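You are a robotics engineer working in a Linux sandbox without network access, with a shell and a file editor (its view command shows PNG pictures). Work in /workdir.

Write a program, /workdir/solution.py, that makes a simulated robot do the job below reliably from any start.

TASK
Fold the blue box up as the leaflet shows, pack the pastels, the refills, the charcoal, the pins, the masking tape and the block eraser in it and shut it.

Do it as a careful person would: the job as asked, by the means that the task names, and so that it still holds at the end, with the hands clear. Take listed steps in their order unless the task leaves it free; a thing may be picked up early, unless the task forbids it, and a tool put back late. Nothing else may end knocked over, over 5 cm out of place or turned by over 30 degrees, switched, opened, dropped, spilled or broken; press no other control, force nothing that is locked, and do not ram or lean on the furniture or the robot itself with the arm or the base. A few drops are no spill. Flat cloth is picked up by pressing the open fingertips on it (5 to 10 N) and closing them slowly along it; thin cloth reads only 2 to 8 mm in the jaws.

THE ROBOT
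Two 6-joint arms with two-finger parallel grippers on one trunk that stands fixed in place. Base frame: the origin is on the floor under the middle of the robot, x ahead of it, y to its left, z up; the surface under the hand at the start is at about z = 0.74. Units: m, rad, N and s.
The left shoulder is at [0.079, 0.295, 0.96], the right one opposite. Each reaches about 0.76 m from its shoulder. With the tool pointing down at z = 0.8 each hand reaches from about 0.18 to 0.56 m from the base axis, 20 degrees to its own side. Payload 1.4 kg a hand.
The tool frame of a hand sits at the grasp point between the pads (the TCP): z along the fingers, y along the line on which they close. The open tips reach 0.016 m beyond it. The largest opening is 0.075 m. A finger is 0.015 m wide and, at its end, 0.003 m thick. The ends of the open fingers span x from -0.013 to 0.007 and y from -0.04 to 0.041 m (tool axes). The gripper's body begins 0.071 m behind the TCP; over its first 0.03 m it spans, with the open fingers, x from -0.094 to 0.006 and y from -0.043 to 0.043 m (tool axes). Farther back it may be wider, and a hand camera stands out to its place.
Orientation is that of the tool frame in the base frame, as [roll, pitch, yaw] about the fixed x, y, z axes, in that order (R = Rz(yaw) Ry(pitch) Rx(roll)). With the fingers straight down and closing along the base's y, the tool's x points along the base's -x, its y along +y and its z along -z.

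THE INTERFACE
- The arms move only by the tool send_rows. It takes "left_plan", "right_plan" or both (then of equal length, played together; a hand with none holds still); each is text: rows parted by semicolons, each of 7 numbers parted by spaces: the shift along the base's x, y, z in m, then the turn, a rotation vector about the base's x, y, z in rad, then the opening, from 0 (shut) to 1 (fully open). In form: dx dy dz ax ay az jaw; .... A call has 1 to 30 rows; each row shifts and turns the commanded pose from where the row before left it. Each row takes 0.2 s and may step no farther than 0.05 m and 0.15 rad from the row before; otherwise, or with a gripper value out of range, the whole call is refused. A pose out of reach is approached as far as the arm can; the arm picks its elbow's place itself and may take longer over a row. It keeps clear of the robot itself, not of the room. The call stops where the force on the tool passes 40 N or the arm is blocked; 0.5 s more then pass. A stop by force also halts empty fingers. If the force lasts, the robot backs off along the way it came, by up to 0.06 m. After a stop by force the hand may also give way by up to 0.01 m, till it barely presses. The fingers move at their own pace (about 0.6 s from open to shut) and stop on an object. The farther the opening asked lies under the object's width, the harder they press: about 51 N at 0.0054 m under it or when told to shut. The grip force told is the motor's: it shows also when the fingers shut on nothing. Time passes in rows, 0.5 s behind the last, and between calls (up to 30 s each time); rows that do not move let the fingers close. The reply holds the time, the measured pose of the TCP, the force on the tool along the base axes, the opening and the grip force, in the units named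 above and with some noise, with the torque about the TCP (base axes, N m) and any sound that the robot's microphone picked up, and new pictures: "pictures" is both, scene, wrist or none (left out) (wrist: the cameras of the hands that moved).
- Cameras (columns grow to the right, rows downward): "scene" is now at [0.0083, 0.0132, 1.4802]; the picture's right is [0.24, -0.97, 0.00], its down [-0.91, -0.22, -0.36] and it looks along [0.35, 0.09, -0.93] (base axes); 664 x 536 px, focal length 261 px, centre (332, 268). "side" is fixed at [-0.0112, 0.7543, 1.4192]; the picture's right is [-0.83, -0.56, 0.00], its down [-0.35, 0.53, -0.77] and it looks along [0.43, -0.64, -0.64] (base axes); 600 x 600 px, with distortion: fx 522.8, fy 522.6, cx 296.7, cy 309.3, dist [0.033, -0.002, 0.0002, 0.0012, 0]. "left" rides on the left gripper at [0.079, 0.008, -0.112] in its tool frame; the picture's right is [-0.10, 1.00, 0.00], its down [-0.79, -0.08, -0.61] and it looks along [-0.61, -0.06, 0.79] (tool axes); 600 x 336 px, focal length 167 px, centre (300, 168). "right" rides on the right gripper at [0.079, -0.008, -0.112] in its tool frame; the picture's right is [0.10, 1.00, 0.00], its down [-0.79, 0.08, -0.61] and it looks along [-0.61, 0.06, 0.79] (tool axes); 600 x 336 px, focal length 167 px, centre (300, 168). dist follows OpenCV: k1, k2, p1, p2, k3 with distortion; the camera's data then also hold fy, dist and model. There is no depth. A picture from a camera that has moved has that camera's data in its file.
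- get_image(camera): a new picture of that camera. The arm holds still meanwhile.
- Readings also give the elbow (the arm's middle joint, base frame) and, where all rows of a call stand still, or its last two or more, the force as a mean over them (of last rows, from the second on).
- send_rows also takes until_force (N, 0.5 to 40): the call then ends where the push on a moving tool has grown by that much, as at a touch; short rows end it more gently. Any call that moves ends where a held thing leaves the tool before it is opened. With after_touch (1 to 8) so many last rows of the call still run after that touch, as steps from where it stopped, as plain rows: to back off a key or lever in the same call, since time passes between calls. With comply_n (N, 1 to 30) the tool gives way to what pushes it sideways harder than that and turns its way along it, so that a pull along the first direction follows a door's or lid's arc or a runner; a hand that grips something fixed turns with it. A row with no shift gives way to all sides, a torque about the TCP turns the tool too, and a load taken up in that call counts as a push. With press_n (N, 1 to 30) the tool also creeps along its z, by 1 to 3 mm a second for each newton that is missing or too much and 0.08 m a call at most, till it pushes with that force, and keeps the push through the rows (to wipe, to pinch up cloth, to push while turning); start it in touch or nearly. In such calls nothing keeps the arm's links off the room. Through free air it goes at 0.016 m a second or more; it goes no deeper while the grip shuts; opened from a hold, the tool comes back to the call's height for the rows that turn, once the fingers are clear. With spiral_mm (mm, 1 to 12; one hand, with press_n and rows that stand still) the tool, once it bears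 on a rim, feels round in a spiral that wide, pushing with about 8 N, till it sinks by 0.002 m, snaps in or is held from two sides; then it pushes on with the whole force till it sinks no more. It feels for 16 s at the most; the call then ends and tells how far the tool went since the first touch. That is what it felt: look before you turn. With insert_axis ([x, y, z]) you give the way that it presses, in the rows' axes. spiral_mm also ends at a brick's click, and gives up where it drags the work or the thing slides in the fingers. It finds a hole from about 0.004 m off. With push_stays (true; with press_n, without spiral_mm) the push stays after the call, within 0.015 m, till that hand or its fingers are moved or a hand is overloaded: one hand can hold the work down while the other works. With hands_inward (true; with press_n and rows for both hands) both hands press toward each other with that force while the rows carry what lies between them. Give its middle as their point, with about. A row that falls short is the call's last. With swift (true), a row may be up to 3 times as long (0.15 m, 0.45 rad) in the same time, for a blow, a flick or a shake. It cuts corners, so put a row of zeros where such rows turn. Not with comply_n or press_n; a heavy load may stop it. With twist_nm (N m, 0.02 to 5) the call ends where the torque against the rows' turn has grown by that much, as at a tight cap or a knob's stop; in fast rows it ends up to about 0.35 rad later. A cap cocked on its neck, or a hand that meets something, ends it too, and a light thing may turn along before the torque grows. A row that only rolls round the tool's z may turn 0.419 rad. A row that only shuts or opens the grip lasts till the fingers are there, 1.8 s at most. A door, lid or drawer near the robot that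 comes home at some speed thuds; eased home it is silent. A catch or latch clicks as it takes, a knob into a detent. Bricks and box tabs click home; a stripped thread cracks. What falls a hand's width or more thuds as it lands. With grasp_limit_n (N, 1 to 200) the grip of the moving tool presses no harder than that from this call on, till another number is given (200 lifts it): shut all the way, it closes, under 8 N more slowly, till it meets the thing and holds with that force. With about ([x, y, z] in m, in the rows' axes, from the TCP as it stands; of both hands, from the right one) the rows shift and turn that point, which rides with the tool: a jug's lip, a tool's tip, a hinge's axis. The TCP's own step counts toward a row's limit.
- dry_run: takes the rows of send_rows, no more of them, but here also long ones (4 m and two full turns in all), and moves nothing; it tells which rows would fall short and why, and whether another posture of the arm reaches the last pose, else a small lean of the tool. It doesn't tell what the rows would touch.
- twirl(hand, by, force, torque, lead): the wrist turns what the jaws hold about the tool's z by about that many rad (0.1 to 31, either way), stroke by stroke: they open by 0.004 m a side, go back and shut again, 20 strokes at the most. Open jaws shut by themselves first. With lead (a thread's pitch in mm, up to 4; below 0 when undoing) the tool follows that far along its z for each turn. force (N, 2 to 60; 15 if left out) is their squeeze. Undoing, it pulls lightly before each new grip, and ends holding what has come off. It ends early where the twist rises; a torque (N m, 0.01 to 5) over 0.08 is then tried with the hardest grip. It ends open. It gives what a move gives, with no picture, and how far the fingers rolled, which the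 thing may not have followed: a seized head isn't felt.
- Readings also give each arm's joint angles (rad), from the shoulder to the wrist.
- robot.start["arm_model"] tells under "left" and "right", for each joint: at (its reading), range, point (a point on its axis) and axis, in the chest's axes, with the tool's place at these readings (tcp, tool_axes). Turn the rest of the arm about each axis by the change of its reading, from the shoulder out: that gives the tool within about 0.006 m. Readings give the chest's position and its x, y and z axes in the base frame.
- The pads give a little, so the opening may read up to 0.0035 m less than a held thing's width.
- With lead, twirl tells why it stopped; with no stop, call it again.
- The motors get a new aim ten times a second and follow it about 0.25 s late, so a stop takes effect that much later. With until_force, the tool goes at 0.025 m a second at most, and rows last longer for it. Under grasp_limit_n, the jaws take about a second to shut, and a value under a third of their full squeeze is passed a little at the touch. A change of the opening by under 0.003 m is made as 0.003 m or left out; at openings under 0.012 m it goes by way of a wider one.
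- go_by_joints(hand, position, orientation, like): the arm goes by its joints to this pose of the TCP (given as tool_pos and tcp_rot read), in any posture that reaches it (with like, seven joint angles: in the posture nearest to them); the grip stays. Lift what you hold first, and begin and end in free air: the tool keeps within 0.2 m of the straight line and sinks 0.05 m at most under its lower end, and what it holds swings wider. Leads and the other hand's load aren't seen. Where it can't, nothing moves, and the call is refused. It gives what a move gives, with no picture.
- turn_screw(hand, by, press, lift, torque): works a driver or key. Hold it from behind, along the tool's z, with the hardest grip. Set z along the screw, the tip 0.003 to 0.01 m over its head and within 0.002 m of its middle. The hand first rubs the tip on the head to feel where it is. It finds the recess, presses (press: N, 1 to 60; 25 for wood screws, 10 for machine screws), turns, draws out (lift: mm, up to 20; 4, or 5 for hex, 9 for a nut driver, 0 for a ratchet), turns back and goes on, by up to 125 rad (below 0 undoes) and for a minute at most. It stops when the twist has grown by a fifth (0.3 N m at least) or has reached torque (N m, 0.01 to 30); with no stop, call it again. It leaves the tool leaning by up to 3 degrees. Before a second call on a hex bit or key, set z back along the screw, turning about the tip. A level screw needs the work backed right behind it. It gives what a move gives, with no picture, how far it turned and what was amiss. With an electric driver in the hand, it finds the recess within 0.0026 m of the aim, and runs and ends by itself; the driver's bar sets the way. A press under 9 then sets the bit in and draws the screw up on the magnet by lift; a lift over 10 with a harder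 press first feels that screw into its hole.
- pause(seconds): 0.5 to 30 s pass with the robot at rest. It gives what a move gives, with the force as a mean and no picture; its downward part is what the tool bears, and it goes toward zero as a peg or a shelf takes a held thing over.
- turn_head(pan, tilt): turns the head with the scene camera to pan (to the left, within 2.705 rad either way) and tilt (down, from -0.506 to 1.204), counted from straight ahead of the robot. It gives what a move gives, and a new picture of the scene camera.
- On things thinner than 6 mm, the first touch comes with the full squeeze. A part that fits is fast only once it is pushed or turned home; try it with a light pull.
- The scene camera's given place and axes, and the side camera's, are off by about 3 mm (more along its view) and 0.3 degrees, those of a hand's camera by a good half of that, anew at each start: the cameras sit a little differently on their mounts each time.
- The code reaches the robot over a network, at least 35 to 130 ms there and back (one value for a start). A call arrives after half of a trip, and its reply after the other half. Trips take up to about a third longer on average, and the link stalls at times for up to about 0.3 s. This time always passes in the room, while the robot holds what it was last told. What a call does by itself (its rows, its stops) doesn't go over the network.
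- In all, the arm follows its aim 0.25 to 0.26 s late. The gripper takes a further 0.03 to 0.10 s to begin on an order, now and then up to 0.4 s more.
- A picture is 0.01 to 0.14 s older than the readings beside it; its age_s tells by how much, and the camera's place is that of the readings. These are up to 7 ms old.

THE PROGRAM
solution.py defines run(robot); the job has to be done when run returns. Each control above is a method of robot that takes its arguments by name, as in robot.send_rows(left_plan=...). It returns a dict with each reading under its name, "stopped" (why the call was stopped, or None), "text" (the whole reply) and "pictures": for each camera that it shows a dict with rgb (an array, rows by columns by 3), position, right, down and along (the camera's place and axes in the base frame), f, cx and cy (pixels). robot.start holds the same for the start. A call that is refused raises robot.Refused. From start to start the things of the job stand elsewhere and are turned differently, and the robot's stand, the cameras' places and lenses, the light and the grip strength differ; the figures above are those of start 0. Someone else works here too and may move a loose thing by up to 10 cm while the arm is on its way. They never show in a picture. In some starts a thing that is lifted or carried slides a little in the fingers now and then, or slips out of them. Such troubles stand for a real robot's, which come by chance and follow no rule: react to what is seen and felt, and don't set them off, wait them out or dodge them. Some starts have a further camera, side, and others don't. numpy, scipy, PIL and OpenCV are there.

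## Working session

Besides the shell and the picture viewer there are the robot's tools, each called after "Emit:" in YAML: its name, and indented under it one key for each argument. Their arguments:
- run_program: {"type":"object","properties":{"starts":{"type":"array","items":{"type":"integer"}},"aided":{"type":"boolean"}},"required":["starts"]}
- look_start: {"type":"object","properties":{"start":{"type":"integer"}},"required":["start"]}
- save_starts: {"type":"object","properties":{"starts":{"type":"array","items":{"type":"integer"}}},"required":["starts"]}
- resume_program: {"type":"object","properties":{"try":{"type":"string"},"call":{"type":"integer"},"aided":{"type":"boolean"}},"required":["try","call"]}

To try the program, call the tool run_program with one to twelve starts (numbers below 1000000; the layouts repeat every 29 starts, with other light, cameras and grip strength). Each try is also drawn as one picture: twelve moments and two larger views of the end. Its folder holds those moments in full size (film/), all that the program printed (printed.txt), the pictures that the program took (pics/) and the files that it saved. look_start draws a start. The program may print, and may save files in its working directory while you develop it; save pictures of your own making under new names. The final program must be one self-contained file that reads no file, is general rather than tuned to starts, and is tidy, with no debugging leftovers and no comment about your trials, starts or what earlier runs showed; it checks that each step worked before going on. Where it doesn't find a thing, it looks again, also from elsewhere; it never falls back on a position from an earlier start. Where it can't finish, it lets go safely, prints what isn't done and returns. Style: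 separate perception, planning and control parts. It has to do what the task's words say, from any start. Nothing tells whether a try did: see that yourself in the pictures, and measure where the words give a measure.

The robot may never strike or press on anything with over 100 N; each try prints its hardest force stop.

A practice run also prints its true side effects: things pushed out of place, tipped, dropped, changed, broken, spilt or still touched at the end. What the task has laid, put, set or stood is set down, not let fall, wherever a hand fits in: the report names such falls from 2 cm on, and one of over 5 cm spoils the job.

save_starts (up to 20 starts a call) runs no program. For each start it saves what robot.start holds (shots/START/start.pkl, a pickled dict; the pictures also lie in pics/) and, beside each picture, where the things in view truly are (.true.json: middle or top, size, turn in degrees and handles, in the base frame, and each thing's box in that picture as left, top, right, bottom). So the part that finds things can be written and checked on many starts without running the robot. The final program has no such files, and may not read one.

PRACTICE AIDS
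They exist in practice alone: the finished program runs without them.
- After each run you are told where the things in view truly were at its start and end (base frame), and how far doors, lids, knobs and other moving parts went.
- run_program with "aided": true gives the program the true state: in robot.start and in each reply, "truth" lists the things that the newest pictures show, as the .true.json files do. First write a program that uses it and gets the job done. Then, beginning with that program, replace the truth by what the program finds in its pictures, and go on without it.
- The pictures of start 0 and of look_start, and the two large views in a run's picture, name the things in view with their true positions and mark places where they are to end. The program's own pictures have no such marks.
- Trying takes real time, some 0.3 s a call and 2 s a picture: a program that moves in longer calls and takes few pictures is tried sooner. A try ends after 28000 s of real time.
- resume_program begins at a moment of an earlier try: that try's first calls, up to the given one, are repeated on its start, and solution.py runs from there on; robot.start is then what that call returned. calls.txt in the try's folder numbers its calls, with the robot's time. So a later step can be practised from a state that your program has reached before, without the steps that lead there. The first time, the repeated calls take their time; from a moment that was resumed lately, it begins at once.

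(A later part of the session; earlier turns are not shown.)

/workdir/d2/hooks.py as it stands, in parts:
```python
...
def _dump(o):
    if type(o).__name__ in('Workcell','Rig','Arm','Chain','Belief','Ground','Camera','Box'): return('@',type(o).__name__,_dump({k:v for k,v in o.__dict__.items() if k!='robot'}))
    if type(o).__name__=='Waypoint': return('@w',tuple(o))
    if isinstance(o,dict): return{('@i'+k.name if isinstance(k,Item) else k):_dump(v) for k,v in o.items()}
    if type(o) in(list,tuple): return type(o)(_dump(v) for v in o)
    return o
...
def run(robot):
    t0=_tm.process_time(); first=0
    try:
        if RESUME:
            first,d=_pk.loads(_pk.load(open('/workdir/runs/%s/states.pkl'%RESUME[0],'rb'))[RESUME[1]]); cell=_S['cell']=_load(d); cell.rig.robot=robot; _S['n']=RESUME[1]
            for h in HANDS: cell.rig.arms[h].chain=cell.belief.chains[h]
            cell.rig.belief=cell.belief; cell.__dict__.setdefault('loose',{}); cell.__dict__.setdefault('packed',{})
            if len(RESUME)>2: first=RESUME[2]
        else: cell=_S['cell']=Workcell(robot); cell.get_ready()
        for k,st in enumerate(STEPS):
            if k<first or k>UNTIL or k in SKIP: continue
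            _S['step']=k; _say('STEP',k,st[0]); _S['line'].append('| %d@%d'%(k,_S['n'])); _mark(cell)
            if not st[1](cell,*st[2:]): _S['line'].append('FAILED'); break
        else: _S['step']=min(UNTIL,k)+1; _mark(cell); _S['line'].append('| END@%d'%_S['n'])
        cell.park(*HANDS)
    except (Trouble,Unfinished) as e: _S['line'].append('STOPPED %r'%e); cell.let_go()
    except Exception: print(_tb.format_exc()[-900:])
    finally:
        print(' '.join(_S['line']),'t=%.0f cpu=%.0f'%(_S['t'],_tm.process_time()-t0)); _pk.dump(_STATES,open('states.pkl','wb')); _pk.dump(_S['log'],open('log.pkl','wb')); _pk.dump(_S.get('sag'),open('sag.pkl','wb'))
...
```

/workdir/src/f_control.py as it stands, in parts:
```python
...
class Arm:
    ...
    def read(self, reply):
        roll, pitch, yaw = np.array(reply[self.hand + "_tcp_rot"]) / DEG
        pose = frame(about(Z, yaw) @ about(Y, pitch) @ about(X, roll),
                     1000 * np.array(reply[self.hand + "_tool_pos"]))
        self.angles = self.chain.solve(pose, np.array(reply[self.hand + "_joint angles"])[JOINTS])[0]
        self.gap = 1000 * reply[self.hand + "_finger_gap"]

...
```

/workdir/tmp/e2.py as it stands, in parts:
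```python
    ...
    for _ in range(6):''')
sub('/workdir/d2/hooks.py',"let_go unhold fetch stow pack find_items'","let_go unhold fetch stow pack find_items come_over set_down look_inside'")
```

Emit:
run_program:
  starts: [59,60,61,62,64,65,67,68]
  aided: true

```text
start 59: the program ran to its end; ended at 1126 s after 498 calls; force stops 0; side effects: none; picture: runs/084_start59/film.png
truly, at the start (base frame, m): blue box middle [0.463, -0.062, 0.741], turned 42.0 degrees; pastels middle [0.514, 0.29, 0.753], turned 92.0 degrees; blue box inside top [0.462, -0.06, 0.743], turned 42.0 degrees; refills middle [0.359, -0.353, 0.753], turned 174.0 degrees; charcoal middle [0.429, 0.293, 0.753], turned 82.0 degrees; pins middle [0.344, -0.437, 0.753], turned 164.0 degrees; masking tape middle [0.344, 0.295, 0.754], turned 91.0 degrees; block eraser middle [0.329, -0.52, 0.753], turned 173.0 degrees; blue box left side middle [0.373, -0.141, 0.741], turned to 0.0 degrees (shut 90.0, open 0.0); felt pad middle [0.429, 0.293, 0.742], turned 88.0 degrees; blue box left front ear middle [0.44, -0.216, 0.741], turned to -0.0 degrees (shut 90.0, open 0.0); blue box left back ear middle [0.309, -0.069, 0.741], turned to 0.0 degrees (shut 90.0, open 0.0); cork pad middle [0.344, -0.437, 0.742], turned 170.0 degrees; blue box front wall middle [0.528, -0.135, 0.741], turned to -0.0 degrees (shut 90.0, open 0.0); blue box wall top middle [0.546, -0.155, 0.741], turned to -0.0 degrees (shut 90.0, open 0.0); blue box inner wall middle [0.563, -0.175, 0.741], turned to -0.0 degrees (shut 90.0, open 0.0)
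truly, at the end (base frame, m): blue box middle [0.39, -0.088, 0.742], turned 5.0 degrees; pastels middle [0.514, 0.29, 0.753], turned 92.0 degrees; blue box inside top [0.39, -0.087, 0.743], turned 5.0 degrees; refills middle [0.359, -0.353, 0.753], turned 174.0 degrees; charcoal middle [0.429, 0.293, 0.753], turned 82.0 degrees; pins middle [0.344, -0.437, 0.753], turned 164.0 degrees; masking tape middle [0.344, 0.295, 0.754], turned 91.0 degrees; block eraser middle [0.329, -0.52, 0.753], turned 173.0 degrees; cork pad middle [0.344, -0.437, 0.742], turned 170.0 degrees; felt pad middle [0.429, 0.293, 0.742], turned 88.0 degrees; blue box left front ear middle [0.33, -0.166, 0.766], turned to 89.6 degrees (shut 90.0, open 0.0); blue box lid flap middle [0.365, 0.175, 0.76], turned to 71.7 degrees (shut 90.0, open 0.0); blue box wall top middle [0.397, -0.159, 0.789], turned to 82.7 degrees (shut 90.0, open 0.0); blue box front wall middle [0.398, -0.162, 0.765], turned to 89.4 degrees (shut 90.0, open 0.0); blue box inner wall middle [0.397, -0.155, 0.766], turned to 96.3 degrees (shut 90.0, open 0.0); blue box left side middle [0.294, -0.098, 0.765], turned to 88.8 degrees (shut 90.0, open 0.0)
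truly, parts that move: blue box left side turns from 90 (shut) to 0 (open) degrees: 0 at the start, 0 to 147 on the way, 88.8 at the end; blue box left front ear turns from 90 (shut) to 0 (open) degrees: -0 at the start, -24.6 to 145.6 on the way, 89.6 at the end; blue box left back ear turns from 90 (shut) to 0 (open) degrees: 0 at the start, -25 to 156.4 on the way, 89.7 at the end; blue box front wall turns from 90 (shut) to 0 (open) degrees: -0 at the start, -0.2 to 90.6 on the way, 89.4 at the end; blue box wall top turns from 90 (shut) to 0 (open) degrees: -0 at the start, -6.8 to 87.4 on the way, 82.7 at the end; blue box inner wall turns from 90 (shut) to 0 (open) degrees: -0 at the start, -0 to 108.3 on the way, 96.3 at the end; blue box lid flap turns from 90 (shut) to 0 (open) degrees: 0 at the start, 0 to 140.6 on the way, 71.7 at the end; blue box right lid wing turns from 90 (shut) to 0 (open) degrees: 0 at the start, 0 to 164.4 on the way, 96.2 at the end
Traceback (most recent call last):
  File "solution.py", line 2926, in run
    if not st[1](cell,*st[2:]): _S['line'].append('FAILED'); break
           ~~~~~^^^^^^^^^^^^^^
  File "solution.py", line 2758, in pack
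    stow(cell, item)
    ~~~~^^^^^^^^^^^^
  File "solution.py", line 2952, in stow
    _mark(cell); n0=_S['n']
    ~~~~~^^^^^^
  File "solution.py", line 2879, in _mark
    def _mark(cell): _STATES[_S['n']]=_pk.dumps((_S['step'],_dump(cell)))
                                      ~~~~~~~~~^^^^^^^^^^^^^^^^^^^^^^^^^^
_pickle.PicklingError: Can't pickle <class '<run_path>.View'>: import of module '<run_path>' failed

| 0@12 [Lost the box is not where it was] pi:-0 pi:8 pi:20 sw:82 sw:87 | 1@91 pi:18 sw:81 sw:88 | 2@151 pi:21/14 | 3@163 tu:84 | 4@182 tu:85 | 5@201 tu:89 | 6@221 tu:89 | 7@239 pi:22/25 cr:38,57/46,20/29 tu:91,63/75,59/104 pr:90 | 8@314 pi:14 sw:56 sw:88 | 9@377 pi:17 sw:55 sw:75 sw:97 | 10@448 pi:10 pi:25 sw:72 | 11@495 t=1126 cpu=72

start 60: the program ran to its end; ended at 1009 s after 435 calls; force stops 0; side effects: none; picture: runs/084_start60/film.png
truly, at the start (base frame, m): blue box middle [0.443, -0.15, 0.741], turned 36.0 degrees; pastels middle [0.52, 0.209, 0.753], turned 96.0 degrees; blue box inside top [0.442, -0.148, 0.743], turned 36.0 degrees; refills middle [0.479, -0.407, 0.753], turned -174.0 degrees; charcoal middle [0.435, 0.207, 0.753], turned 86.0 degrees; pins middle [0.481, -0.492, 0.753], turned 176.0 degrees; masking tape middle [0.35, 0.204, 0.754], turned 95.0 degrees; block eraser middle [0.484, -0.577, 0.753], turned -175.0 degrees; felt pad middle [0.435, 0.207, 0.742], turned 92.0 degrees; blue box lid flap middle [0.278, 0.075, 0.741], turned to 0.0 degrees (shut 90.0, open 0.0); cork pad middle [0.481, -0.492, 0.742], turned -178.0 degrees; blue box left front ear middle [0.405, -0.301, 0.741], turned to -0.0 degrees (shut 90.0, open 0.0); blue box right lid wing middle [0.417, 0.071, 0.741], turned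 to 0.0 degrees (shut 90.0, open 0.0); blue box left side middle [0.346, -0.22, 0.741], turned to 0.0 degrees (shut 90.0, open 0.0); blue box lid middle [0.33, 0.004, 0.741], turned to -0.0 degrees (shut 90.0, open 0.0)
truly, at the end (base frame, m): blue box middle [0.388, -0.175, 0.742], turned 8.0 degrees; pastels middle [0.52, 0.209, 0.753], turned 96.0 degrees; blue box inside top [0.387, -0.173, 0.743], turned 8.0 degrees; refills middle [0.479, -0.407, 0.753], turned -174.0 degrees; charcoal middle [0.435, 0.207, 0.753], turned 86.0 degrees; pins middle [0.481, -0.492, 0.753], turned 176.0 degrees; masking tape middle [0.35, 0.204, 0.754], turned 95.0 degrees; block eraser middle [0.484, -0.577, 0.753], turned -175.0 degrees; blue box left front ear middle [0.331, -0.254, 0.766], turned to 89.6 degrees (shut 90.0, open 0.0); blue box wall top middle [0.398, -0.245, 0.789], turned to 79.9 degrees (shut 90.0, open 0.0); blue box front wall middle [0.398, -0.248, 0.765], turned to 89.5 degrees (shut 90.0, open 0.0); cork pad middle [0.481, -0.492, 0.742], turned -178.0 degrees; blue box inner wall middle [0.397, -0.241, 0.767], turned to 99.1 degrees (shut 90.0, open 0.0); blue box left side middle [0.292, -0.188, 0.765], turned to 88.7 degrees (shut 90.0, open 0.0); blue box right front ear middle [0.465, -0.235, 0.766], turned to 89.6 degrees (shut 90.0, open 0.0); felt pad middle [0.435, 0.207, 0.742], turned 92.0 degrees
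truly, parts that move: blue box lid flap turns from 90 (shut) to 0 (open) degrees: 0 at the start, 0 to 139 on the way, 70.7 at the end; blue box left front ear turns from 90 (shut) to 0 (open) degrees: -0 at the start, -27.8 to 146.2 on the way, 89.6 at the end; blue box right lid wing turns from 90 (shut) to 0 (open) degrees: 0 at the start, 0 to 164 on the way, 96.1 at the end; blue box left side turns from 90 (shut) to 0 (open) degrees: 0 at the start, 0 to 148.3 on the way, 88.7 at the end; blue box lid turns from 90 (shut) to 0 (open) degrees: -0 at the start, -0.2 to 0.5 on the way, 0.1 at the end; blue box left back ear turns from 90 (shut) to 0 (open) degrees: 0 at the start, -28 to 156.5 on the way, 89.9 at the end; blue box wall top turns from 90 (shut) to 0 (open) degrees: -0 at the start, -4.1 to 111.8 on the way, 79.9 at the end; blue box inner wall turns from 90 (shut) to 0 (open) degrees: -0 at the start, -0 to 110.3 on the way, 99.1 at the end
Traceback (most recent call last):
  File "solution.py", line 2926, in run
    if not st[1](cell,*st[2:]): _S['line'].append('FAILED'); break
           ~~~~~^^^^^^^^^^^^^^
  File "solution.py", line 2758, in pack
    stow(cell, item)
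    ~~~~^^^^^^^^^^^^
  File "solution.py", line 2952, in stow
    _mark(cell); n0=_S['n']
    ~~~~~^^^^^^
  File "solution.py", line 2879, in _mark
    def _mark(cell): _STATES[_S['n']]=_pk.dumps((_S['step'],_dump(cell)))
                                      ~~~~~~~~~^^^^^^^^^^^^^^^^^^^^^^^^^^
_pickle.PicklingError: Can't pickle <class '<run_path>.View'>: import of module '<run_path>' failed

| 0@12 pi:8 pi:20 sw:82 sw:89 | 1@71 pi:7 pi:23 sw:83 | 2@124 pi:14 pi:24 | 3@146 tu:86 | 4@165 tu:84 | 5@185 tu:89 | 6@203 tu:90 | 7@221 cr:37,61,27 tu:91,82,45/99 | 8@279 pi:19 sw:88 | 9@321 pi:13 sw:57 sw:75 sw:97 | 10@391 pi:9 pi:19 sw:73 | 11@432 t=1009 cpu=54

start 61: the program ran to its end; ended at 1423 s after 595 calls; force stops 0; side effects: none; picture: runs/084_start61/film.png
truly, at the start (base frame, m): blue box middle [0.386, -0.085, 0.741], turned -24.0 degrees; pastels middle [0.402, 0.311, 0.753], turned -100.0 degrees; blue box inside top [0.387, -0.084, 0.743], turned -24.0 degrees; refills middle [0.38, -0.385, 0.753], turned -81.0 degrees; charcoal middle [0.484, 0.291, 0.753], turned -110.0 degrees; pins middle [0.465, -0.378, 0.753], turned -91.0 degrees; masking tape middle [0.567, 0.271, 0.754], turned -101.0 degrees; block eraser middle [0.55, -0.371, 0.753], turned -82.0 degrees; blue box left back ear middle [0.316, 0.052, 0.741], turned to 0.0 degrees (shut 90.0, open 0.0); blue box left lid wing middle [0.364, 0.136, 0.741], turned to 0.0 degrees (shut 90.0, open 0.0); blue box left side middle [0.276, -0.036, 0.741], turned to 0.0 degrees (shut 90.0, open 0.0); blue box back wall middle [0.426, 0.004, 0.741], turned to -0.0 degrees (shut 90.0, open 0.0); blue box lid middle [0.463, 0.089, 0.741], turned to 0.0 degrees (shut 90.0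, open 0.0); blue box lid flap middle [0.499, 0.169, 0.741], turned to 0.0 degrees (shut 90.0, open 0.0); rocker button middle [0.53, -0.53, 0.748], turned -90.0 degrees; square button middle [0.53, -0.585, 0.748], turned -90.0 degrees
truly, at the end (base frame, m): blue box middle [0.372, -0.08, 0.741], turned -1.0 degrees; pastels middle [0.402, 0.311, 0.753], turned -100.0 degrees; blue box inside top [0.372, -0.078, 0.743], turned -1.0 degrees; refills middle [0.38, -0.385, 0.753], turned -81.0 degrees; charcoal middle [0.484, 0.291, 0.753], turned -110.0 degrees; pins middle [0.465, -0.378, 0.753], turned -91.0 degrees; masking tape middle [0.567, 0.271, 0.754], turned -101.0 degrees; block eraser middle [0.55, -0.371, 0.753], turned -82.0 degrees; cork pad middle [0.465, -0.378, 0.742], turned -85.0 degrees; blue box lid flap middle [0.376, 0.185, 0.76], turned to 72.0 degrees (shut 90.0, open 0.0); felt pad middle [0.484, 0.291, 0.742], turned -104.0 degrees; blue box left front ear middle [0.303, -0.15, 0.766], turned to 89.6 degrees (shut 90.0, open 0.0); blue box wall top middle [0.371, -0.151, 0.789], turned to 79.7 degrees (shut 90.0, open 0.0); rocker button middle [0.53, -0.53, 0.748], turned -90.0 degrees; blue box front wall middle [0.371, -0.154, 0.765], turned to 89.5 degrees (shut 90.0, open 0.0); blue box inner wall middle [0.371, -0.147, 0.767], turned to 99.3 degrees (shut 90.0, open 0.0)
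truly, parts that move: blue box left back ear turns from 90 (shut) to 0 (open) degrees: 0 at the start, -22.4 to 156.8 on the way, 89.9 at the end; blue box left lid wing turns from 90 (shut) to 0 (open) degrees: 0 at the start, 0 to 166.4 on the way, 97.4 at the end; blue box left side turns from 90 (shut) to 0 (open) degrees: 0 at the start, 0 to 146 on the way, 88.7 at the end; blue box back wall turns from 90 (shut) to 0 (open) degrees: -0 at the start, -2 to 3.4 on the way, -0 at the end; blue box lid turns from 90 (shut) to 0 (open) degrees: 0 at the start, -0.3 to 1.7 on the way, 0.1 at the end; blue box lid flap turns from 90 (shut) to 0 (open) degrees: 0 at the start, 0 to 140.9 on the way, 72 at the end; blue box inner wall turns from 90 (shut) to 0 (open) degrees: 0 at the start, 0 to 118.9 on the way, 99.3 at the end; blue box wall top turns from 90 (shut) to 0 (open) degrees: -0 at the start, -5.8 to 104.2 on the way, 79.7 at the end
Traceback (most recent call last):
  File "solution.py", line 2926, in run
    if not st[1](cell,*st[2:]): _S['line'].append('FAILED'); break
           ~~~~~^^^^^^^^^^^^^^
  File "solution.py", line 2758, in pack
    stow(cell, item)
    ~~~~^^^^^^^^^^^^
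  File "solution.py", line 2952, in stow
    _mark(cell); n0=_S['n']
    ~~~~~^^^^^^
  File "solution.py", line 2879, in _mark
    def _mark(cell): _STATES[_S['n']]=_pk.dumps((_S['step'],_dump(cell)))
                                      ~~~~~~~~~^^^^^^^^^^^^^^^^^^^^^^^^^^
_pickle.PicklingError: Can't pickle <class '<run_path>.View'>: import of module '<run_path>' failed

| 0@12 pi:9 pi:9 pi:20 sw:81 sw:87 | 1@91 pi:6 pi:19 sw:82 sw:86 | 2@151 pi:20/14 | 3@163 tu:84 | 4@185 tu:84 | 5@205 tu:91 | 6@223 tu:90 | 7@250 pi:28 cr:42/37,7/56,75/30 tu:89,103/79,74/100 | 8@326 pi:14/9 sw:12 sw:13 sw:54 sw:57 sw:75 sw:97 | 9@472 pi:8 pi:23 sw:63 sw:80 sw:99 | 10@563 pi:20 sw:73 | 11@592 t=1423 cpu=91

start 62: the program ran to its end; ended at 1367 s after 602 calls; force stops 0; side effects: none; picture: runs/084_start62/film.png
truly, at the start (base frame, m): blue box middle [0.455, -0.202, 0.741], turned -13.0 degrees; pastels middle [0.333, 0.23, 0.753], turned -92.0 degrees; blue box inside top [0.455, -0.2, 0.743], turned -13.0 degrees; refills middle [0.463, -0.474, 0.753], turned -85.0 degrees; charcoal middle [0.417, 0.222, 0.753], turned -102.0 degrees; pins middle [0.548, -0.472, 0.753], turned -95.0 degrees; masking tape middle [0.502, 0.214, 0.754], turned -93.0 degrees; block eraser middle [0.633, -0.47, 0.753], turned -86.0 degrees; blue box left lid wing middle [0.392, 0.011, 0.741], turned to 0.0 degrees (shut 90.0, open 0.0); blue box left back ear middle [0.36, -0.08, 0.741], turned to 0.0 degrees (shut 90.0, open 0.0); felt pad middle [0.417, 0.222, 0.742], turned -96.0 degrees; blue box lid middle [0.498, -0.017, 0.741], turned to 0.0 degrees (shut 90.0, open 0.0); blue box left side middle [0.338, -0.175, 0.741], turned to 0.0 degrees (shut 90.0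, open 0.0); blue box lid flap middle [0.518, 0.069, 0.741], turned to 0.0 degrees (shut 90.0, open 0.0); blue box back wall middle [0.477, -0.107, 0.741], turned to -0.0 degrees (shut 90.0, open 0.0); blue box left front ear middle [0.315, -0.272, 0.741], turned to -0.0 degrees (shut 90.0, open 0.0)
truly, at the end (base frame, m): blue box middle [0.359, -0.164, 0.741], turned 1.0 degrees; pastels middle [0.333, 0.23, 0.753], turned -92.0 degrees; blue box inside top [0.359, -0.162, 0.743], turned 1.0 degrees; refills middle [0.463, -0.474, 0.753], turned -85.0 degrees; charcoal middle [0.417, 0.222, 0.753], turned -102.0 degrees; pins middle [0.548, -0.472, 0.753], turned -95.0 degrees; masking tape middle [0.502, 0.214, 0.754], turned -93.0 degrees; block eraser middle [0.633, -0.47, 0.753], turned -86.0 degrees; blue box left front ear middle [0.292, -0.235, 0.766], turned to 89.6 degrees (shut 90.0, open 0.0); blue box wall top middle [0.36, -0.235, 0.789], turned to 77.8 degrees (shut 90.0, open 0.0); blue box front wall middle [0.36, -0.238, 0.765], turned to 89.5 degrees (shut 90.0, open 0.0); blue box inner wall middle [0.36, -0.231, 0.767], turned to 101.1 degrees (shut 90.0, open 0.0); blue box right front ear middle [0.428, -0.233, 0.766], turned to 89.6 degrees (shut 90.0, open 0.0); blue box left side middle [0.262, -0.165, 0.765], turned to 88.6 degrees (shut 90.0, open 0.0); felt pad middle [0.417, 0.222, 0.742], turned -96.0 degrees; cork pad middle [0.548, -0.472, 0.742], turned -89.0 degrees
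truly, parts that move: blue box left lid wing turns from 90 (shut) to 0 (open) degrees: 0 at the start, 0 to 145.2 on the way, 84.5 at the end; blue box left back ear turns from 90 (shut) to 0 (open) degrees: 0 at the start, -23.3 to 156.8 on the way, 89.9 at the end; blue box lid turns from 90 (shut) to 0 (open) degrees: 0 at the start, -0.2 to 2 on the way, 0.1 at the end; blue box left side turns from 90 (shut) to 0 (open) degrees: 0 at the start, 0 to 146.5 on the way, 88.6 at the end; blue box lid flap turns from 90 (shut) to 0 (open) degrees: 0 at the start, 0 to 142.6 on the way, 73 at the end; blue box back wall turns from 90 (shut) to 0 (open) degrees: -0 at the start, -1.7 to 2.8 on the way, -0 at the end; blue box left front ear turns from 90 (shut) to 0 (open) degrees: -0 at the start, -23 to 146.2 on the way, 89.6 at the end; blue box inner wall turns from 90 (shut) to 0 (open) degrees: 0 at the start, -11.5 to 113.2 on the way, 101.1 at the end
Traceback (most recent call last):
  File "solution.py", line 2926, in run
    if not st[1](cell,*st[2:]): _S['line'].append('FAILED'); break
           ~~~~~^^^^^^^^^^^^^^
  File "solution.py", line 2758, in pack
    stow(cell, item)
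    ~~~~^^^^^^^^^^^^
  File "solution.py", line 2952, in stow
    _mark(cell); n0=_S['n']
    ~~~~~^^^^^^
  File "solution.py", line 2879, in _mark
    def _mark(cell): _STATES[_S['n']]=_pk.dumps((_S['step'],_dump(cell)))
                                      ~~~~~~~~~^^^^^^^^^^^^^^^^^^^^^^^^^^
_pickle.PicklingError: Can't pickle <class '<run_path>.View'>: import of module '<run_path>' failed

| 0@12 pi:3 pi:2 pi:3 pi:4 pi:14 sw:77 sw:87 | 1@116 pi:9 pi:23 sw:82 sw:86 | 2@185 pi:14/10 pi:23/18 | 3@208 tu:86 | 4@229 tu:84 | 5@248 [Trouble right hand out of reach, approached as far as the arm can] tu:19 tu:91 | 6@288 tu:90 | 7@307 cr:42,50,25 tu:57/52,22/52,95/64 cr:44,52,17 tu:89,91/79,68/100 | 8@421 pi:13 sw:10/13 pi:29 sw:85 | 9@503 pi:9 pi:23 sw:88 | 10@546 pi:5 pi:6 pi:19 sw:75 | 11@599 t=1367 cpu=65

start 64: the program ran to its end; ended at 1198 s after 530 calls; force stops 0; side effects: none; picture: runs/084_start64/film.png
truly, at the start (base frame, m): blue box middle [0.444, -0.031, 0.741], turned -11.0 degrees; pastels middle [0.505, 0.389, 0.753], turned 85.0 degrees; blue box inside top [0.444, -0.029, 0.743], turned -11.0 degrees; refills middle [0.486, -0.365, 0.753], turned 68.0 degrees; charcoal middle [0.421, 0.403, 0.753], turned 75.0 degrees; pins middle [0.41, -0.328, 0.753], turned 58.0 degrees; masking tape middle [0.337, 0.416, 0.754], turned 84.0 degrees; block eraser middle [0.333, -0.291, 0.753], turned 67.0 degrees; blue box left front ear middle [0.307, -0.106, 0.741], turned to -0.0 degrees (shut 90.0, open 0.0); blue box left side middle [0.326, -0.008, 0.741], turned to 0.0 degrees (shut 90.0, open 0.0); blue box front wall middle [0.425, -0.127, 0.741], turned to -0.0 degrees (shut 90.0, open 0.0); blue box wall top middle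 [0.42, -0.153, 0.741], turned to -0.0 degrees (shut 90.0, open 0.0); blue box inner wall middle [0.415, -0.179, 0.741], turned to 0.0 degrees (shut 90.0, open 0.0); blue box left back ear middle [0.344, 0.088, 0.741], turned to 0.0 degrees (shut 90.0, open 0.0); blue box back wall middle [0.462, 0.065, 0.741], turned to -0.0 degrees (shut 90.0, open 0.0); blue box right front ear middle [0.543, -0.151, 0.741], turned to -0.0 degrees (shut 90.0, open 0.0)
truly, at the end (base frame, m): blue box middle [0.381, -0.078, 0.742], turned 6.0 degrees; pastels middle [0.505, 0.389, 0.753], turned 85.0 degrees; blue box inside top [0.381, -0.077, 0.743], turned 6.0 degrees; refills middle [0.486, -0.365, 0.753], turned 68.0 degrees; charcoal middle [0.421, 0.403, 0.753], turned 75.0 degrees; pins middle [0.41, -0.328, 0.753], turned 58.0 degrees; masking tape middle [0.337, 0.416, 0.754], turned 84.0 degrees; block eraser middle [0.333, -0.291, 0.753], turned 67.0 degrees; felt pad middle [0.421, 0.403, 0.742], turned 81.0 degrees; cork pad middle [0.41, -0.328, 0.742], turned 64.0 degrees; blue box lid flap middle [0.352, 0.185, 0.76], turned to 71.8 degrees (shut 90.0, open 0.0); blue box left front ear middle [0.321, -0.156, 0.766], turned to 89.6 degrees (shut 90.0, open 0.0); blue box wall top middle [0.388, -0.149, 0.789], turned to 83.4 degrees (shut 90.0, open 0.0); blue box front wall middle [0.389, -0.152, 0.765], turned to 89.4 degrees (shut 90.0, open 0.0); blue box inner wall middle [0.388, -0.145, 0.766], turned to 95.7 degrees (shut 90.0, open 0.0); rocker button middle [0.58, -0.43, 0.748], turned -90.0 degrees
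truly, parts that move: blue box left front ear turns from 90 (shut) to 0 (open) degrees: -0 at the start, -22.7 to 145.7 on the way, 89.6 at the end; blue box left side turns from 90 (shut) to 0 (open) degrees: 0 at the start, 0 to 146.3 on the way, 88.9 at the end; blue box front wall turns from 90 (shut) to 0 (open) degrees: -0 at the start, -0.3 to 90.5 on the way, 89.4 at the end; blue box wall top turns from 90 (shut) to 0 (open) degrees: -0 at the start, -6.4 to 96.8 on the way, 83.4 at the end; blue box inner wall turns from 90 (shut) to 0 (open) degrees: 0 at the start, 0 to 111.8 on the way, 95.7 at the end; blue box left back ear turns from 90 (shut) to 0 (open) degrees: 0 at the start, -23 to 156.5 on the way, 90 at the end; blue box back wall turns from 90 (shut) to 0 (open) degrees: -0 at the start, -0.8 to 2.5 on the way, -0 at the end; blue box right front ear turns from 90 (shut) to 0 (open) degrees: -0 at the start, -12.9 to 145.4 on the way, 89.6 at the end
Traceback (most recent call last):
  File "solution.py", line 2926, in run
    if not st[1](cell,*st[2:]): _S['line'].append('FAILED'); break
           ~~~~~^^^^^^^^^^^^^^
  File "solution.py", line 2758, in pack
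    stow(cell, item)
    ~~~~^^^^^^^^^^^^
  File "solution.py", line 2952, in stow
    _mark(cell); n0=_S['n']
    ~~~~~^^^^^^
  File "solution.py", line 2879, in _mark
    def _mark(cell): _STATES[_S['n']]=_pk.dumps((_S['step'],_dump(cell)))
                                      ~~~~~~~~~^^^^^^^^^^^^^^^^^^^^^^^^^^
_pickle.PicklingError: Can't pickle <class '<run_path>.View'>: import of module '<run_path>' failed

| 0@12 pi:4 pi:6 pi:9 pi:19 sw:81 sw:86 | 1@115 pi:6 pi:23 sw:81 sw:85 | 2@190 pi:16/13 pi:26/23 | 3@213 tu:86 | 4@234 tu:84 | 5@255 tu:89 | 6@273 tu:91 | 7@293 cr:46,51,26 tu:88,46/75,109/104 pr:91 | 8@357 pi:19 sw:90 | 9@400 pi:8 pi:23 sw:64 sw:82 sw:98 | 10@486 pi:8 pi:27 sw:72 | 11@527 t=1198 cpu=85

start 65: the program ran to its end; ended at 1141 s after 484 calls; force stops 0; side effects: none; picture: runs/084_start65/film.png
truly, at the start (base frame, m): blue box middle [0.463, -0.107, 0.741], turned 12.0 degrees; pastels middle [0.578, 0.291, 0.753], turned 76.0 degrees; blue box inside top [0.463, -0.106, 0.743], turned 12.0 degrees; refills middle [0.314, -0.414, 0.753], turned -84.0 degrees; charcoal middle [0.498, 0.317, 0.753], turned 66.0 degrees; pins middle [0.399, -0.411, 0.753], turned -94.0 degrees; masking tape middle [0.417, 0.343, 0.754], turned 75.0 degrees; block eraser middle [0.484, -0.408, 0.753], turned -85.0 degrees; blue box left lid wing middle [0.316, 0.059, 0.741], turned to 0.0 degrees (shut 90.0, open 0.0); blue box left front ear middle [0.366, -0.23, 0.741], turned to -0.0 degrees (shut 90.0, open 0.0); blue box left side middle [0.346, -0.132, 0.741], turned to 0.0 degrees (shut 90.0, open 0.0); blue box lid middle [0.425, 0.079, 0.741], turned to 0.0 degrees (shut 90.0, open 0.0); blue box lid flap middle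 [0.407, 0.165, 0.741], turned to 0.0 degrees (shut 90.0, open 0.0); blue box front wall middle [0.483, -0.203, 0.741], turned to -0.0 degrees (shut 90.0, open 0.0); blue box wall top middle [0.489, -0.229, 0.741], turned to -0.0 degrees (shut 90.0, open 0.0); blue box left back ear middle [0.326, -0.037, 0.741], turned to 0.0 degrees (shut 90.0, open 0.0)
truly, at the end (base frame, m): blue box middle [0.366, -0.091, 0.742], turned 1.0 degrees; pastels middle [0.578, 0.291, 0.753], turned 76.0 degrees; blue box inside top [0.366, -0.089, 0.743], turned 1.0 degrees; refills middle [0.314, -0.414, 0.753], turned -84.0 degrees; charcoal middle [0.498, 0.317, 0.753], turned 66.0 degrees; pins middle [0.399, -0.411, 0.753], turned -94.0 degrees; masking tape middle [0.417, 0.343, 0.754], turned 75.0 degrees; block eraser middle [0.484, -0.408, 0.753], turned -85.0 degrees; cork pad middle [0.399, -0.411, 0.742], turned -88.0 degrees; blue box left front ear middle [0.299, -0.163, 0.766], turned to 89.6 degrees (shut 90.0, open 0.0); blue box wall top middle [0.367, -0.162, 0.789], turned to 78.9 degrees (shut 90.0, open 0.0); felt pad middle [0.498, 0.317, 0.742], turned 72.0 degrees; blue box front wall middle [0.367, -0.165, 0.765], turned to 89.5 degrees (shut 90.0, open 0.0); blue box lid flap middle [0.361, 0.174, 0.76], turned to 72.8 degrees (shut 90.0, open 0.0); blue box inner wall middle [0.367, -0.158, 0.767], turned to 100.1 degrees (shut 90.0, open 0.0); blue box right front ear middle [0.435, -0.161, 0.766], turned to 89.6 degrees (shut 90.0, open 0.0)
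truly, parts that move: blue box left lid wing turns from 90 (shut) to 0 (open) degrees: 0 at the start, 0 to 149.6 on the way, 87.1 at the end; blue box left front ear turns from 90 (shut) to 0 (open) degrees: -0 at the start, -27.8 to 145.5 on the way, 89.6 at the end; blue box left side turns from 90 (shut) to 0 (open) degrees: 0 at the start, 0 to 148.4 on the way, 88.8 at the end; blue box lid turns from 90 (shut) to 0 (open) degrees: 0 at the start, -0.3 to 1.2 on the way, 0.1 at the end; blue box lid flap turns from 90 (shut) to 0 (open) degrees: 0 at the start, 0 to 142.2 on the way, 72.8 at the end; blue box front wall turns from 90 (shut) to 0 (open) degrees: -0 at the start, -0.3 to 90.4 on the way, 89.5 at the end; blue box wall top turns from 90 (shut) to 0 (open) degrees: -0 at the start, -7.3 to 96.2 on the way, 78.9 at the end; blue box left back ear turns from 90 (shut) to 0 (open) degrees: 0 at the start, -28.1 to 156.2 on the way, 89.6 at the end
Traceback (most recent call last):
  File "solution.py", line 2926, in run
    if not st[1](cell,*st[2:]): _S['line'].append('FAILED'); break
           ~~~~~^^^^^^^^^^^^^^
  File "solution.py", line 2758, in pack
    stow(cell, item)
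    ~~~~^^^^^^^^^^^^
  File "solution.py", line 2952, in stow
    _mark(cell); n0=_S['n']
    ~~~~~^^^^^^
  File "solution.py", line 2879, in _mark
    def _mark(cell): _STATES[_S['n']]=_pk.dumps((_S['step'],_dump(cell)))
                                      ~~~~~~~~~^^^^^^^^^^^^^^^^^^^^^^^^^^
_pickle.PicklingError: Can't pickle <class '<run_path>.View'>: import of module '<run_path>' failed

| 0@12 pi:9 pi:21 sw:82 sw:90 | 1@80 pi:7 pi:23 sw:81 sw:83 | 2@141 pi:13 pi:25 | 3@163 tu:86 | 4@183 tu:84 | 5@202 tu:91 | 6@220 tu:89 | 7@248 cr:45/39,12/53,69/32 tu:89,83/79,106/100 | 8@304 pi:15 sw:87 | 9@346 pi:6 pi:14 sw:35 sw:71 sw:97 | 10@430 pi:3 pi:11 pi:26 sw:73 | 11@481 t=1141 cpu=98

start 67: the program ran to its end; ended at 1276 s after 539 calls; force stops 0; side effects: none; picture: runs/084_start67/film.png
truly, at the start (base frame, m): blue box middle [0.511, 0.05, 0.741], turned 4.0 degrees; pastels middle [0.444, 0.44, 0.753], turned -86.0 degrees; blue box inside top [0.51, 0.052, 0.743], turned 4.0 degrees; refills middle [0.426, -0.267, 0.753], turned -82.0 degrees; charcoal middle [0.529, 0.44, 0.753], turned -96.0 degrees; pins middle [0.511, -0.261, 0.753], turned -92.0 degrees; masking tape middle [0.614, 0.439, 0.754], turned -87.0 degrees; block eraser middle [0.596, -0.255, 0.753], turned -83.0 degrees; blue box left lid wing middle [0.387, 0.235, 0.741], turned to 0.0 degrees (shut 90.0, open 0.0); blue box left back ear middle [0.384, 0.138, 0.741], turned to 0.0 degrees (shut 90.0, open 0.0); blue box left front ear middle [0.398, -0.058, 0.741], turned to -0.0 degrees (shut 90.0, open 0.0); blue box left side middle [0.391, 0.041, 0.741], turned to 0.0 degrees (shut 90.0, open 0.0); blue box lid middle [0.497, 0.24, 0.741], turned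 to 0.0 degrees (shut 90.0, open 0.0); blue box back wall middle [0.503, 0.148, 0.741], turned to -0.0 degrees (shut 90.0, open 0.0); blue box wall top middle [0.52, -0.074, 0.741], turned to -0.0 degrees (shut 90.0, open 0.0); blue box front wall middle [0.518, -0.047, 0.741], turned to -0.0 degrees (shut 90.0, open 0.0)
truly, at the end (base frame, m): blue box middle [0.373, -0.066, 0.742], turned -6.0 degrees; pastels middle [0.444, 0.44, 0.753], turned -86.0 degrees; blue box inside top [0.374, -0.064, 0.743], turned -6.0 degrees; refills middle [0.426, -0.267, 0.753], turned -82.0 degrees; charcoal middle [0.529, 0.44, 0.753], turned -96.0 degrees; pins middle [0.511, -0.261, 0.753], turned -92.0 degrees; masking tape middle [0.614, 0.439, 0.754], turned -87.0 degrees; block eraser middle [0.596, -0.255, 0.753], turned -83.0 degrees; felt pad middle [0.529, 0.44, 0.742], turned -90.0 degrees; blue box lid flap middle [0.403, 0.197, 0.76], turned to 75.5 degrees (shut 90.0, open 0.0); blue box wall top middle [0.365, -0.136, 0.789], turned to 81.1 degrees (shut 90.0, open 0.0); blue box left front ear middle [0.298, -0.129, 0.766], turned to 89.6 degrees (shut 90.0, open 0.0); blue box left lid wing middle [0.306, 0.136, 0.759], turned to 99.4 degrees (shut 90.0, open 0.0); blue box front wall middle [0.365, -0.139, 0.765], turned to 89.4 degrees (shut 90.0, open 0.0); blue box inner wall middle [0.366, -0.132, 0.766], turned to 97.9 degrees (shut 90.0, open 0.0); cork pad middle [0.511, -0.261, 0.742], turned -86.0 degrees
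truly, parts that move: blue box left lid wing turns from 90 (shut) to 0 (open) degrees: 0 at the start, 0 to 169.6 on the way, 99.4 at the end; blue box left back ear turns from 90 (shut) to 0 (open) degrees: 0 at the start, -20.8 to 156.6 on the way, 90.2 at the end; blue box left front ear turns from 90 (shut) to 0 (open) degrees: -0 at the start, -20.4 to 145.1 on the way, 89.6 at the end; blue box left side turns from 90 (shut) to 0 (open) degrees: 0 at the start, 0 to 145.4 on the way, 88.8 at the end; blue box lid turns from 90 (shut) to 0 (open) degrees: 0 at the start, -0.2 to 1.1 on the way, 0 at the end; blue box back wall turns from 90 (shut) to 0 (open) degrees: -0 at the start, -1.4 to 1.2 on the way, -0 at the end; blue box wall top turns from 90 (shut) to 0 (open) degrees: -0 at the start, -3.7 to 110.5 on the way, 81.1 at the end; blue box front wall turns from 90 (shut) to 0 (open) degrees: -0 at the start, -0.2 to 90.4 on the way, 89.4 at the end
Traceback (most recent call last):
  File "solution.py", line 2926, in run
    if not st[1](cell,*st[2:]): _S['line'].append('FAILED'); break
           ~~~~~^^^^^^^^^^^^^^
  File "solution.py", line 2758, in pack
    stow(cell, item)
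    ~~~~^^^^^^^^^^^^
  File "solution.py", line 2952, in stow
    _mark(cell); n0=_S['n']
    ~~~~~^^^^^^
  File "solution.py", line 2879, in _mark
    def _mark(cell): _STATES[_S['n']]=_pk.dumps((_S['step'],_dump(cell)))
                                      ~~~~~~~~~^^^^^^^^^^^^^^^^^^^^^^^^^^
_pickle.PicklingError: Can't pickle <class '<run_path>.View'>: import of module '<run_path>' failed

| 0@12 pi:6 pi:16 sw:81 sw:86 | 1@85 pi:3 pi:3 pi:4 pi:18 sw:82 sw:85 | 2@177 pi:16 pi:26 | 3@199 tu:84 | 4@217 tu:85 | 5@236 tu:90 | 6@254 tu:90 | 7@274 cr:39/35,23/62,63/28 tu:87,59/80,44/98 | 8@325 pi:10 pi:25 sw:53 sw:73 sw:99 | 9@414 pi:6 pi:19 sw:58 sw:66 sw:87 | 10@495 pi:5 pi:18 sw:76 | 11@536 t=1276 cpu=77

start 68: the program ran to its end; ended at 1500 s after 646 calls; force stops 0; side effects: none; picture: runs/084_start68/film.png
truly, at the start (base frame, m): blue box middle [0.499, -0.008, 0.741], turned 2.0 degrees; pastels middle [0.362, 0.369, 0.753], turned -64.0 degrees; blue box inside top [0.499, -0.006, 0.743], turned 2.0 degrees; refills middle [0.41, -0.303, 0.753], turned -89.0 degrees; charcoal middle [0.441, 0.4, 0.753], turned -74.0 degrees; pins middle [0.495, -0.307, 0.753], turned -99.0 degrees; masking tape middle [0.52, 0.431, 0.754], turned -65.0 degrees; block eraser middle [0.58, -0.311, 0.753], turned -90.0 degrees; blue box left front ear middle [0.383, -0.113, 0.741], turned to -0.0 degrees (shut 90.0, open 0.0); blue box left side middle [0.379, -0.013, 0.741], turned to 0.0 degrees (shut 90.0, open 0.0); blue box left lid wing middle [0.381, 0.181, 0.741], turned to 0.0 degrees (shut 90.0, open 0.0); blue box left back ear middle [0.375, 0.084, 0.741], turned to 0.0 degrees (shut 90.0, open 0.0); blue box front wall middle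 [0.503, -0.106, 0.741], turned to -0.0 degrees (shut 90.0, open 0.0); blue box wall top middle [0.504, -0.132, 0.741], turned to -0.0 degrees (shut 90.0, open 0.0); blue box inner wall middle [0.505, -0.159, 0.741], turned to 0.0 degrees (shut 90.0, open 0.0); blue box lid middle [0.491, 0.182, 0.741], turned to 0.0 degrees (shut 90.0, open 0.0)
truly, at the end (base frame, m): blue box middle [0.377, -0.086, 0.742], turned 2.0 degrees; pastels middle [0.362, 0.369, 0.753], turned -64.0 degrees; blue box inside top [0.376, -0.085, 0.743], turned 2.0 degrees; refills middle [0.41, -0.303, 0.753], turned -89.0 degrees; charcoal middle [0.441, 0.4, 0.753], turned -74.0 degrees; pins middle [0.495, -0.307, 0.753], turned -99.0 degrees; masking tape middle [0.52, 0.431, 0.754], turned -65.0 degrees; block eraser middle [0.58, -0.311, 0.753], turned -90.0 degrees; felt pad middle [0.441, 0.4, 0.742], turned -68.0 degrees; blue box left front ear middle [0.311, -0.16, 0.766], turned to 89.6 degrees (shut 90.0, open 0.0); blue box lid flap middle [0.367, 0.178, 0.76], turned to 72.6 degrees (shut 90.0, open 0.0); cork pad middle [0.495, -0.307, 0.742], turned -93.0 degrees; blue box wall top middle [0.379, -0.157, 0.789], turned to 78.4 degrees (shut 90.0, open 0.0); blue box front wall middle [0.379, -0.161, 0.765], turned to 89.5 degrees (shut 90.0, open 0.0); blue box inner wall middle [0.379, -0.154, 0.767], turned to 100.5 degrees (shut 90.0, open 0.0); blue box right front ear middle [0.447, -0.155, 0.766], turned to 89.6 degrees (shut 90.0, open 0.0)
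truly, parts that move: blue box left front ear turns from 90 (shut) to 0 (open) degrees: -0 at the start, -21.8 to 145.7 on the way, 89.6 at the end; blue box left side turns from 90 (shut) to 0 (open) degrees: 0 at the start, 0 to 145.9 on the way, 88.6 at the end; blue box left lid wing turns from 90 (shut) to 0 (open) degrees: 0 at the start, 0 to 148.7 on the way, 86.5 at the end; blue box left back ear turns from 90 (shut) to 0 (open) degrees: 0 at the start, -22.1 to 156.8 on the way, 89.9 at the end; blue box front wall turns from 90 (shut) to 0 (open) degrees: -0 at the start, -0.6 to 90.2 on the way, 89.5 at the end; blue box wall top turns from 90 (shut) to 0 (open) degrees: -0 at the start, -6.1 to 96.4 on the way, 78.4 at the end; blue box inner wall turns from 90 (shut) to 0 (open) degrees: 0 at the start, 0 to 112 on the way, 100.5 at the end; blue box lid turns from 90 (shut) to 0 (open) degrees: 0 at the start, -0.2 to 1.5 on the way, 0.1 at the end
Traceback (most recent call last):
  File "solution.py", line 2926, in run
    if not st[1](cell,*st[2:]): _S['line'].append('FAILED'); break
           ~~~~~^^^^^^^^^^^^^^
  File "solution.py", line 2758, in pack
    stow(cell, item)
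    ~~~~^^^^^^^^^^^^
  File "solution.py", line 2952, in stow
    _mark(cell); n0=_S['n']
    ~~~~~^^^^^^
  File "solution.py", line 2879, in _mark
    def _mark(cell): _STATES[_S['n']]=_pk.dumps((_S['step'],_dump(cell)))
                                      ~~~~~~~~~^^^^^^^^^^^^^^^^^^^^^^^^^^
_pickle.PicklingError: Can't pickle <class '<run_path>.View'>: import of module '<run_path>' failed

| 0@12 pi:1 pi:8 pi:24 sw:81 sw:86 | 1@111 pi:2 pi:12 pi:25 sw:80 sw:84 | 2@197 pi:16/13 pi:26 | 3@219 tu:85 | 4@240 tu:85 | 5@262 tu:90 | 6@282 tu:90 | 7@301 cr:37,57/53,28 tu:90,71/79,37/100 | 8@354 pi:7 pi:14 sw:62 sw:88 | 9@426 pi:3 pi:4 pi:6 pi:4 pi:4 pi:9 pi:25 sw:56 sw:64 sw:96 | 10@584 pi:4 pi:7 pi:26 sw:73 | 11@643 t=1500 cpu=90
```

```bash
cd /workdir && python3 - <<'E'
s=open('d2/hooks.py').read()
s=s.replace("_dump({k:v for k,v in o.__dict__.items() if k!='robot'})","_dump({k:({} if k=='first_sight' else v) for k,v in o.__dict__.items() if k!='robot'})")
s=s.replace("cell.__dict__.setdefault('packed',{})","cell.__dict__.setdefault('packed',{}); cell.__dict__.setdefault('first_sight',{})")
open('d2/hooks.py','w').write(s)
E
for r in runs/084_start*; do echo ${r#runs/084_}; grep -E "^#[0-9]+ (Sweep .*wing|=> .*sweep_over \('(near|far) wing)" $r/trace.txt | grep -v -- '->' | sed -E 's/^#[0-9]+ //; s/Sweep //; s/=> //; s/sweep_over \(.(near|far) wing., ([0-9]+)[^)]*\)/\2/; s/ \(err[^)]*\)//; s/  */ /g; s/peak=[0-9]* //; s/hand=//; s/cost=[0-9]* //; s/ ![a-z]*=[-0-9\/]*//g' | paste - - | cut -c1-150; done
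```

```text
start59
near wing room 19 left offset=0 sense=-1 tilt=12 hold 0,50 	@336 152 box 385,-75,5 nw=56/55
near wing room 20 left offset=0 sense=-1 tilt=12 hold 0,50 	@355 152 box 384,-75,4 nw=88/89
far wing room 20 left offset=0 sense=1 tilt=12 hold 0,50 	@389 152 box 385,-75,5 fw=55/54
far wing room 20 left offset=0 sense=1 tilt=12 hold 0,50 	@410 152 box 385,-76,5 fw=75/73
far wing room 20 left offset=-15 sense=1 tilt=0 hold 0,50 	@429 166 box 385,-76,5 fw=97/96
start60
near wing room 19 left offset=-15 sense=-1 tilt=12 hold 0,50 	@301 152 box 386,-164,7 nw=88/87
far wing room 20 left offset=0 sense=1 tilt=12 hold 0,50 	@335 152 box 388,-166,8 fw=57/56
far wing room 20 left offset=0 sense=1 tilt=12 hold 0,50 	@355 152 box 386,-168,8 fw=75/74
far wing room 20 left offset=-15 sense=1 tilt=0 hold 0,50 	@373 166 box 387,-167,8 fw=97/96
start61
near wing room 20 left offset=0 sense=-1 tilt=12 hold 0,50 	@348 152 box 363,-74,-5 nw=12/11
near wing room 20 left offset=15 sense=1 tilt=0 hold 0,50 	@368 152 box 352,-77,-18 nw=13/11
near wing room 20 left offset=0 sense=1 tilt=0 hold 0,50 	@396 152 box 356,-77,-20 nw=54/53
near wing room 20 left offset=0 sense=1 tilt=0 hold 0,50 	@416 152 box 356,-77,-20 nw=57/56
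near wing room 20 left offset=0 sense=1 tilt=0 hold 0,50 	@435 152 box 355,-77,-20 nw=75/74
near wing room 20 left offset=0 sense=1 tilt=0 hold 0,50 	@453 166 box 356,-78,-20 nw=97/98
far wing room 20 left offset=0 sense=-1 tilt=0 hold -40,100 	@506 152 box 375,-78,-0 fw=63/62
far wing room 20 left offset=0 sense=-1 tilt=0 hold -40,100 	@525 152 box 376,-79,-0 fw=80/78
far wing room 20 left offset=0 sense=-1 tilt=0 hold -40,100 	@544 166 box 375,-78,-1 fw=99/98
start62
near wing room 20 left offset=0 sense=-1 tilt=12 hold 0,50 	@443 152 box 364,-149,-6 nw=10/13
near wing room 20 left offset=0 sense=-1 tilt=12 hold 0,50 	@486 152 box 366,-152,-0 nw=85/85
far wing room 20 left offset=0 sense=1 tilt=12 hold 0,50 	@528 152 box 356,-153,1 fw=88/86
start64
near wing room 18 left offset=-15 sense=-1 tilt=12 hold 0,50 	@379 152 box 383,-74,6 nw=90/90
far wing room 20 left offset=0 sense=1 tilt=12 hold 0,50 	@424 152 box 385,-76,7 fw=64/63
far wing room 20 left offset=0 sense=1 tilt=12 hold 0,50 	@444 152 box 384,-77,7 fw=82/80
far wing room 20 left offset=-15 sense=1 tilt=0 hold 0,50 	@466 sweep_over ('far wing', np.float64(163.56028197478057), 5) box 384,-77,7 fw=98/96
start65
near wing room 20 left offset=0 sense=-1 tilt=12 hold 0,50 	@326 152 box 364,-75,-2 nw=87/87
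far wing room 20 left offset=-15 sense=-1 tilt=0 hold 0,50 	@371 152 box 365,-82,2 fw=35/33
far wing room 20 left offset=0 sense=1 tilt=12 hold 0,50 	@391 152 box 365,-82,2 fw=71/69
far wing room 20 left offset=-15 sense=1 tilt=0 hold 0,50 	@410 166 box 366,-82,2 fw=97/95
start67
near wing room 20 left offset=15 sense=1 tilt=0 hold 0,50 	@356 152 box 373,-62,-8 nw=53/54
near wing room 20 left offset=0 sense=1 tilt=0 hold 0,50 	@376 152 box 373,-63,-8 nw=73/72
near wing room 20 left offset=0 sense=1 tilt=0 hold 0,50 	@395 166 box 373,-63,-8 nw=99/100
far wing room 20 left offset=0 sense=-1 tilt=0 hold -40,100 	@439 152 box 369,-63,-7 fw=58/57
far wing room 20 left offset=0 sense=-1 tilt=0 hold -40,100 	@459 152 box 369,-63,-7 fw=66/65
far wing room 20 left offset=0 sense=-1 tilt=0 hold -40,100 	@477 166 box 369,-64,-7 fw=87/85
start68
near wing room 20 left offset=0 sense=-1 tilt=12 hold 0,50 	@388 152 box 394,-76,-4 nw=62/61
near wing room 20 left offset=15 sense=1 tilt=0 hold 0,50 	@408 152 box 394,-75,-4 nw=88/87
far wing room 20 left offset=-15 sense=-1 tilt=0 hold 0,50 	@527 152 box 367,-81,2 fw=56/55
far wing room 20 left offset=-15 sense=-1 tilt=0 hold 0,50 	@545 152 box 367,-81,2 fw=64/63
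far wing room 20 left offset=-15 sense=1 tilt=0 hold 0,50 	@563 166 box 366,-82,2 fw=96/95
```

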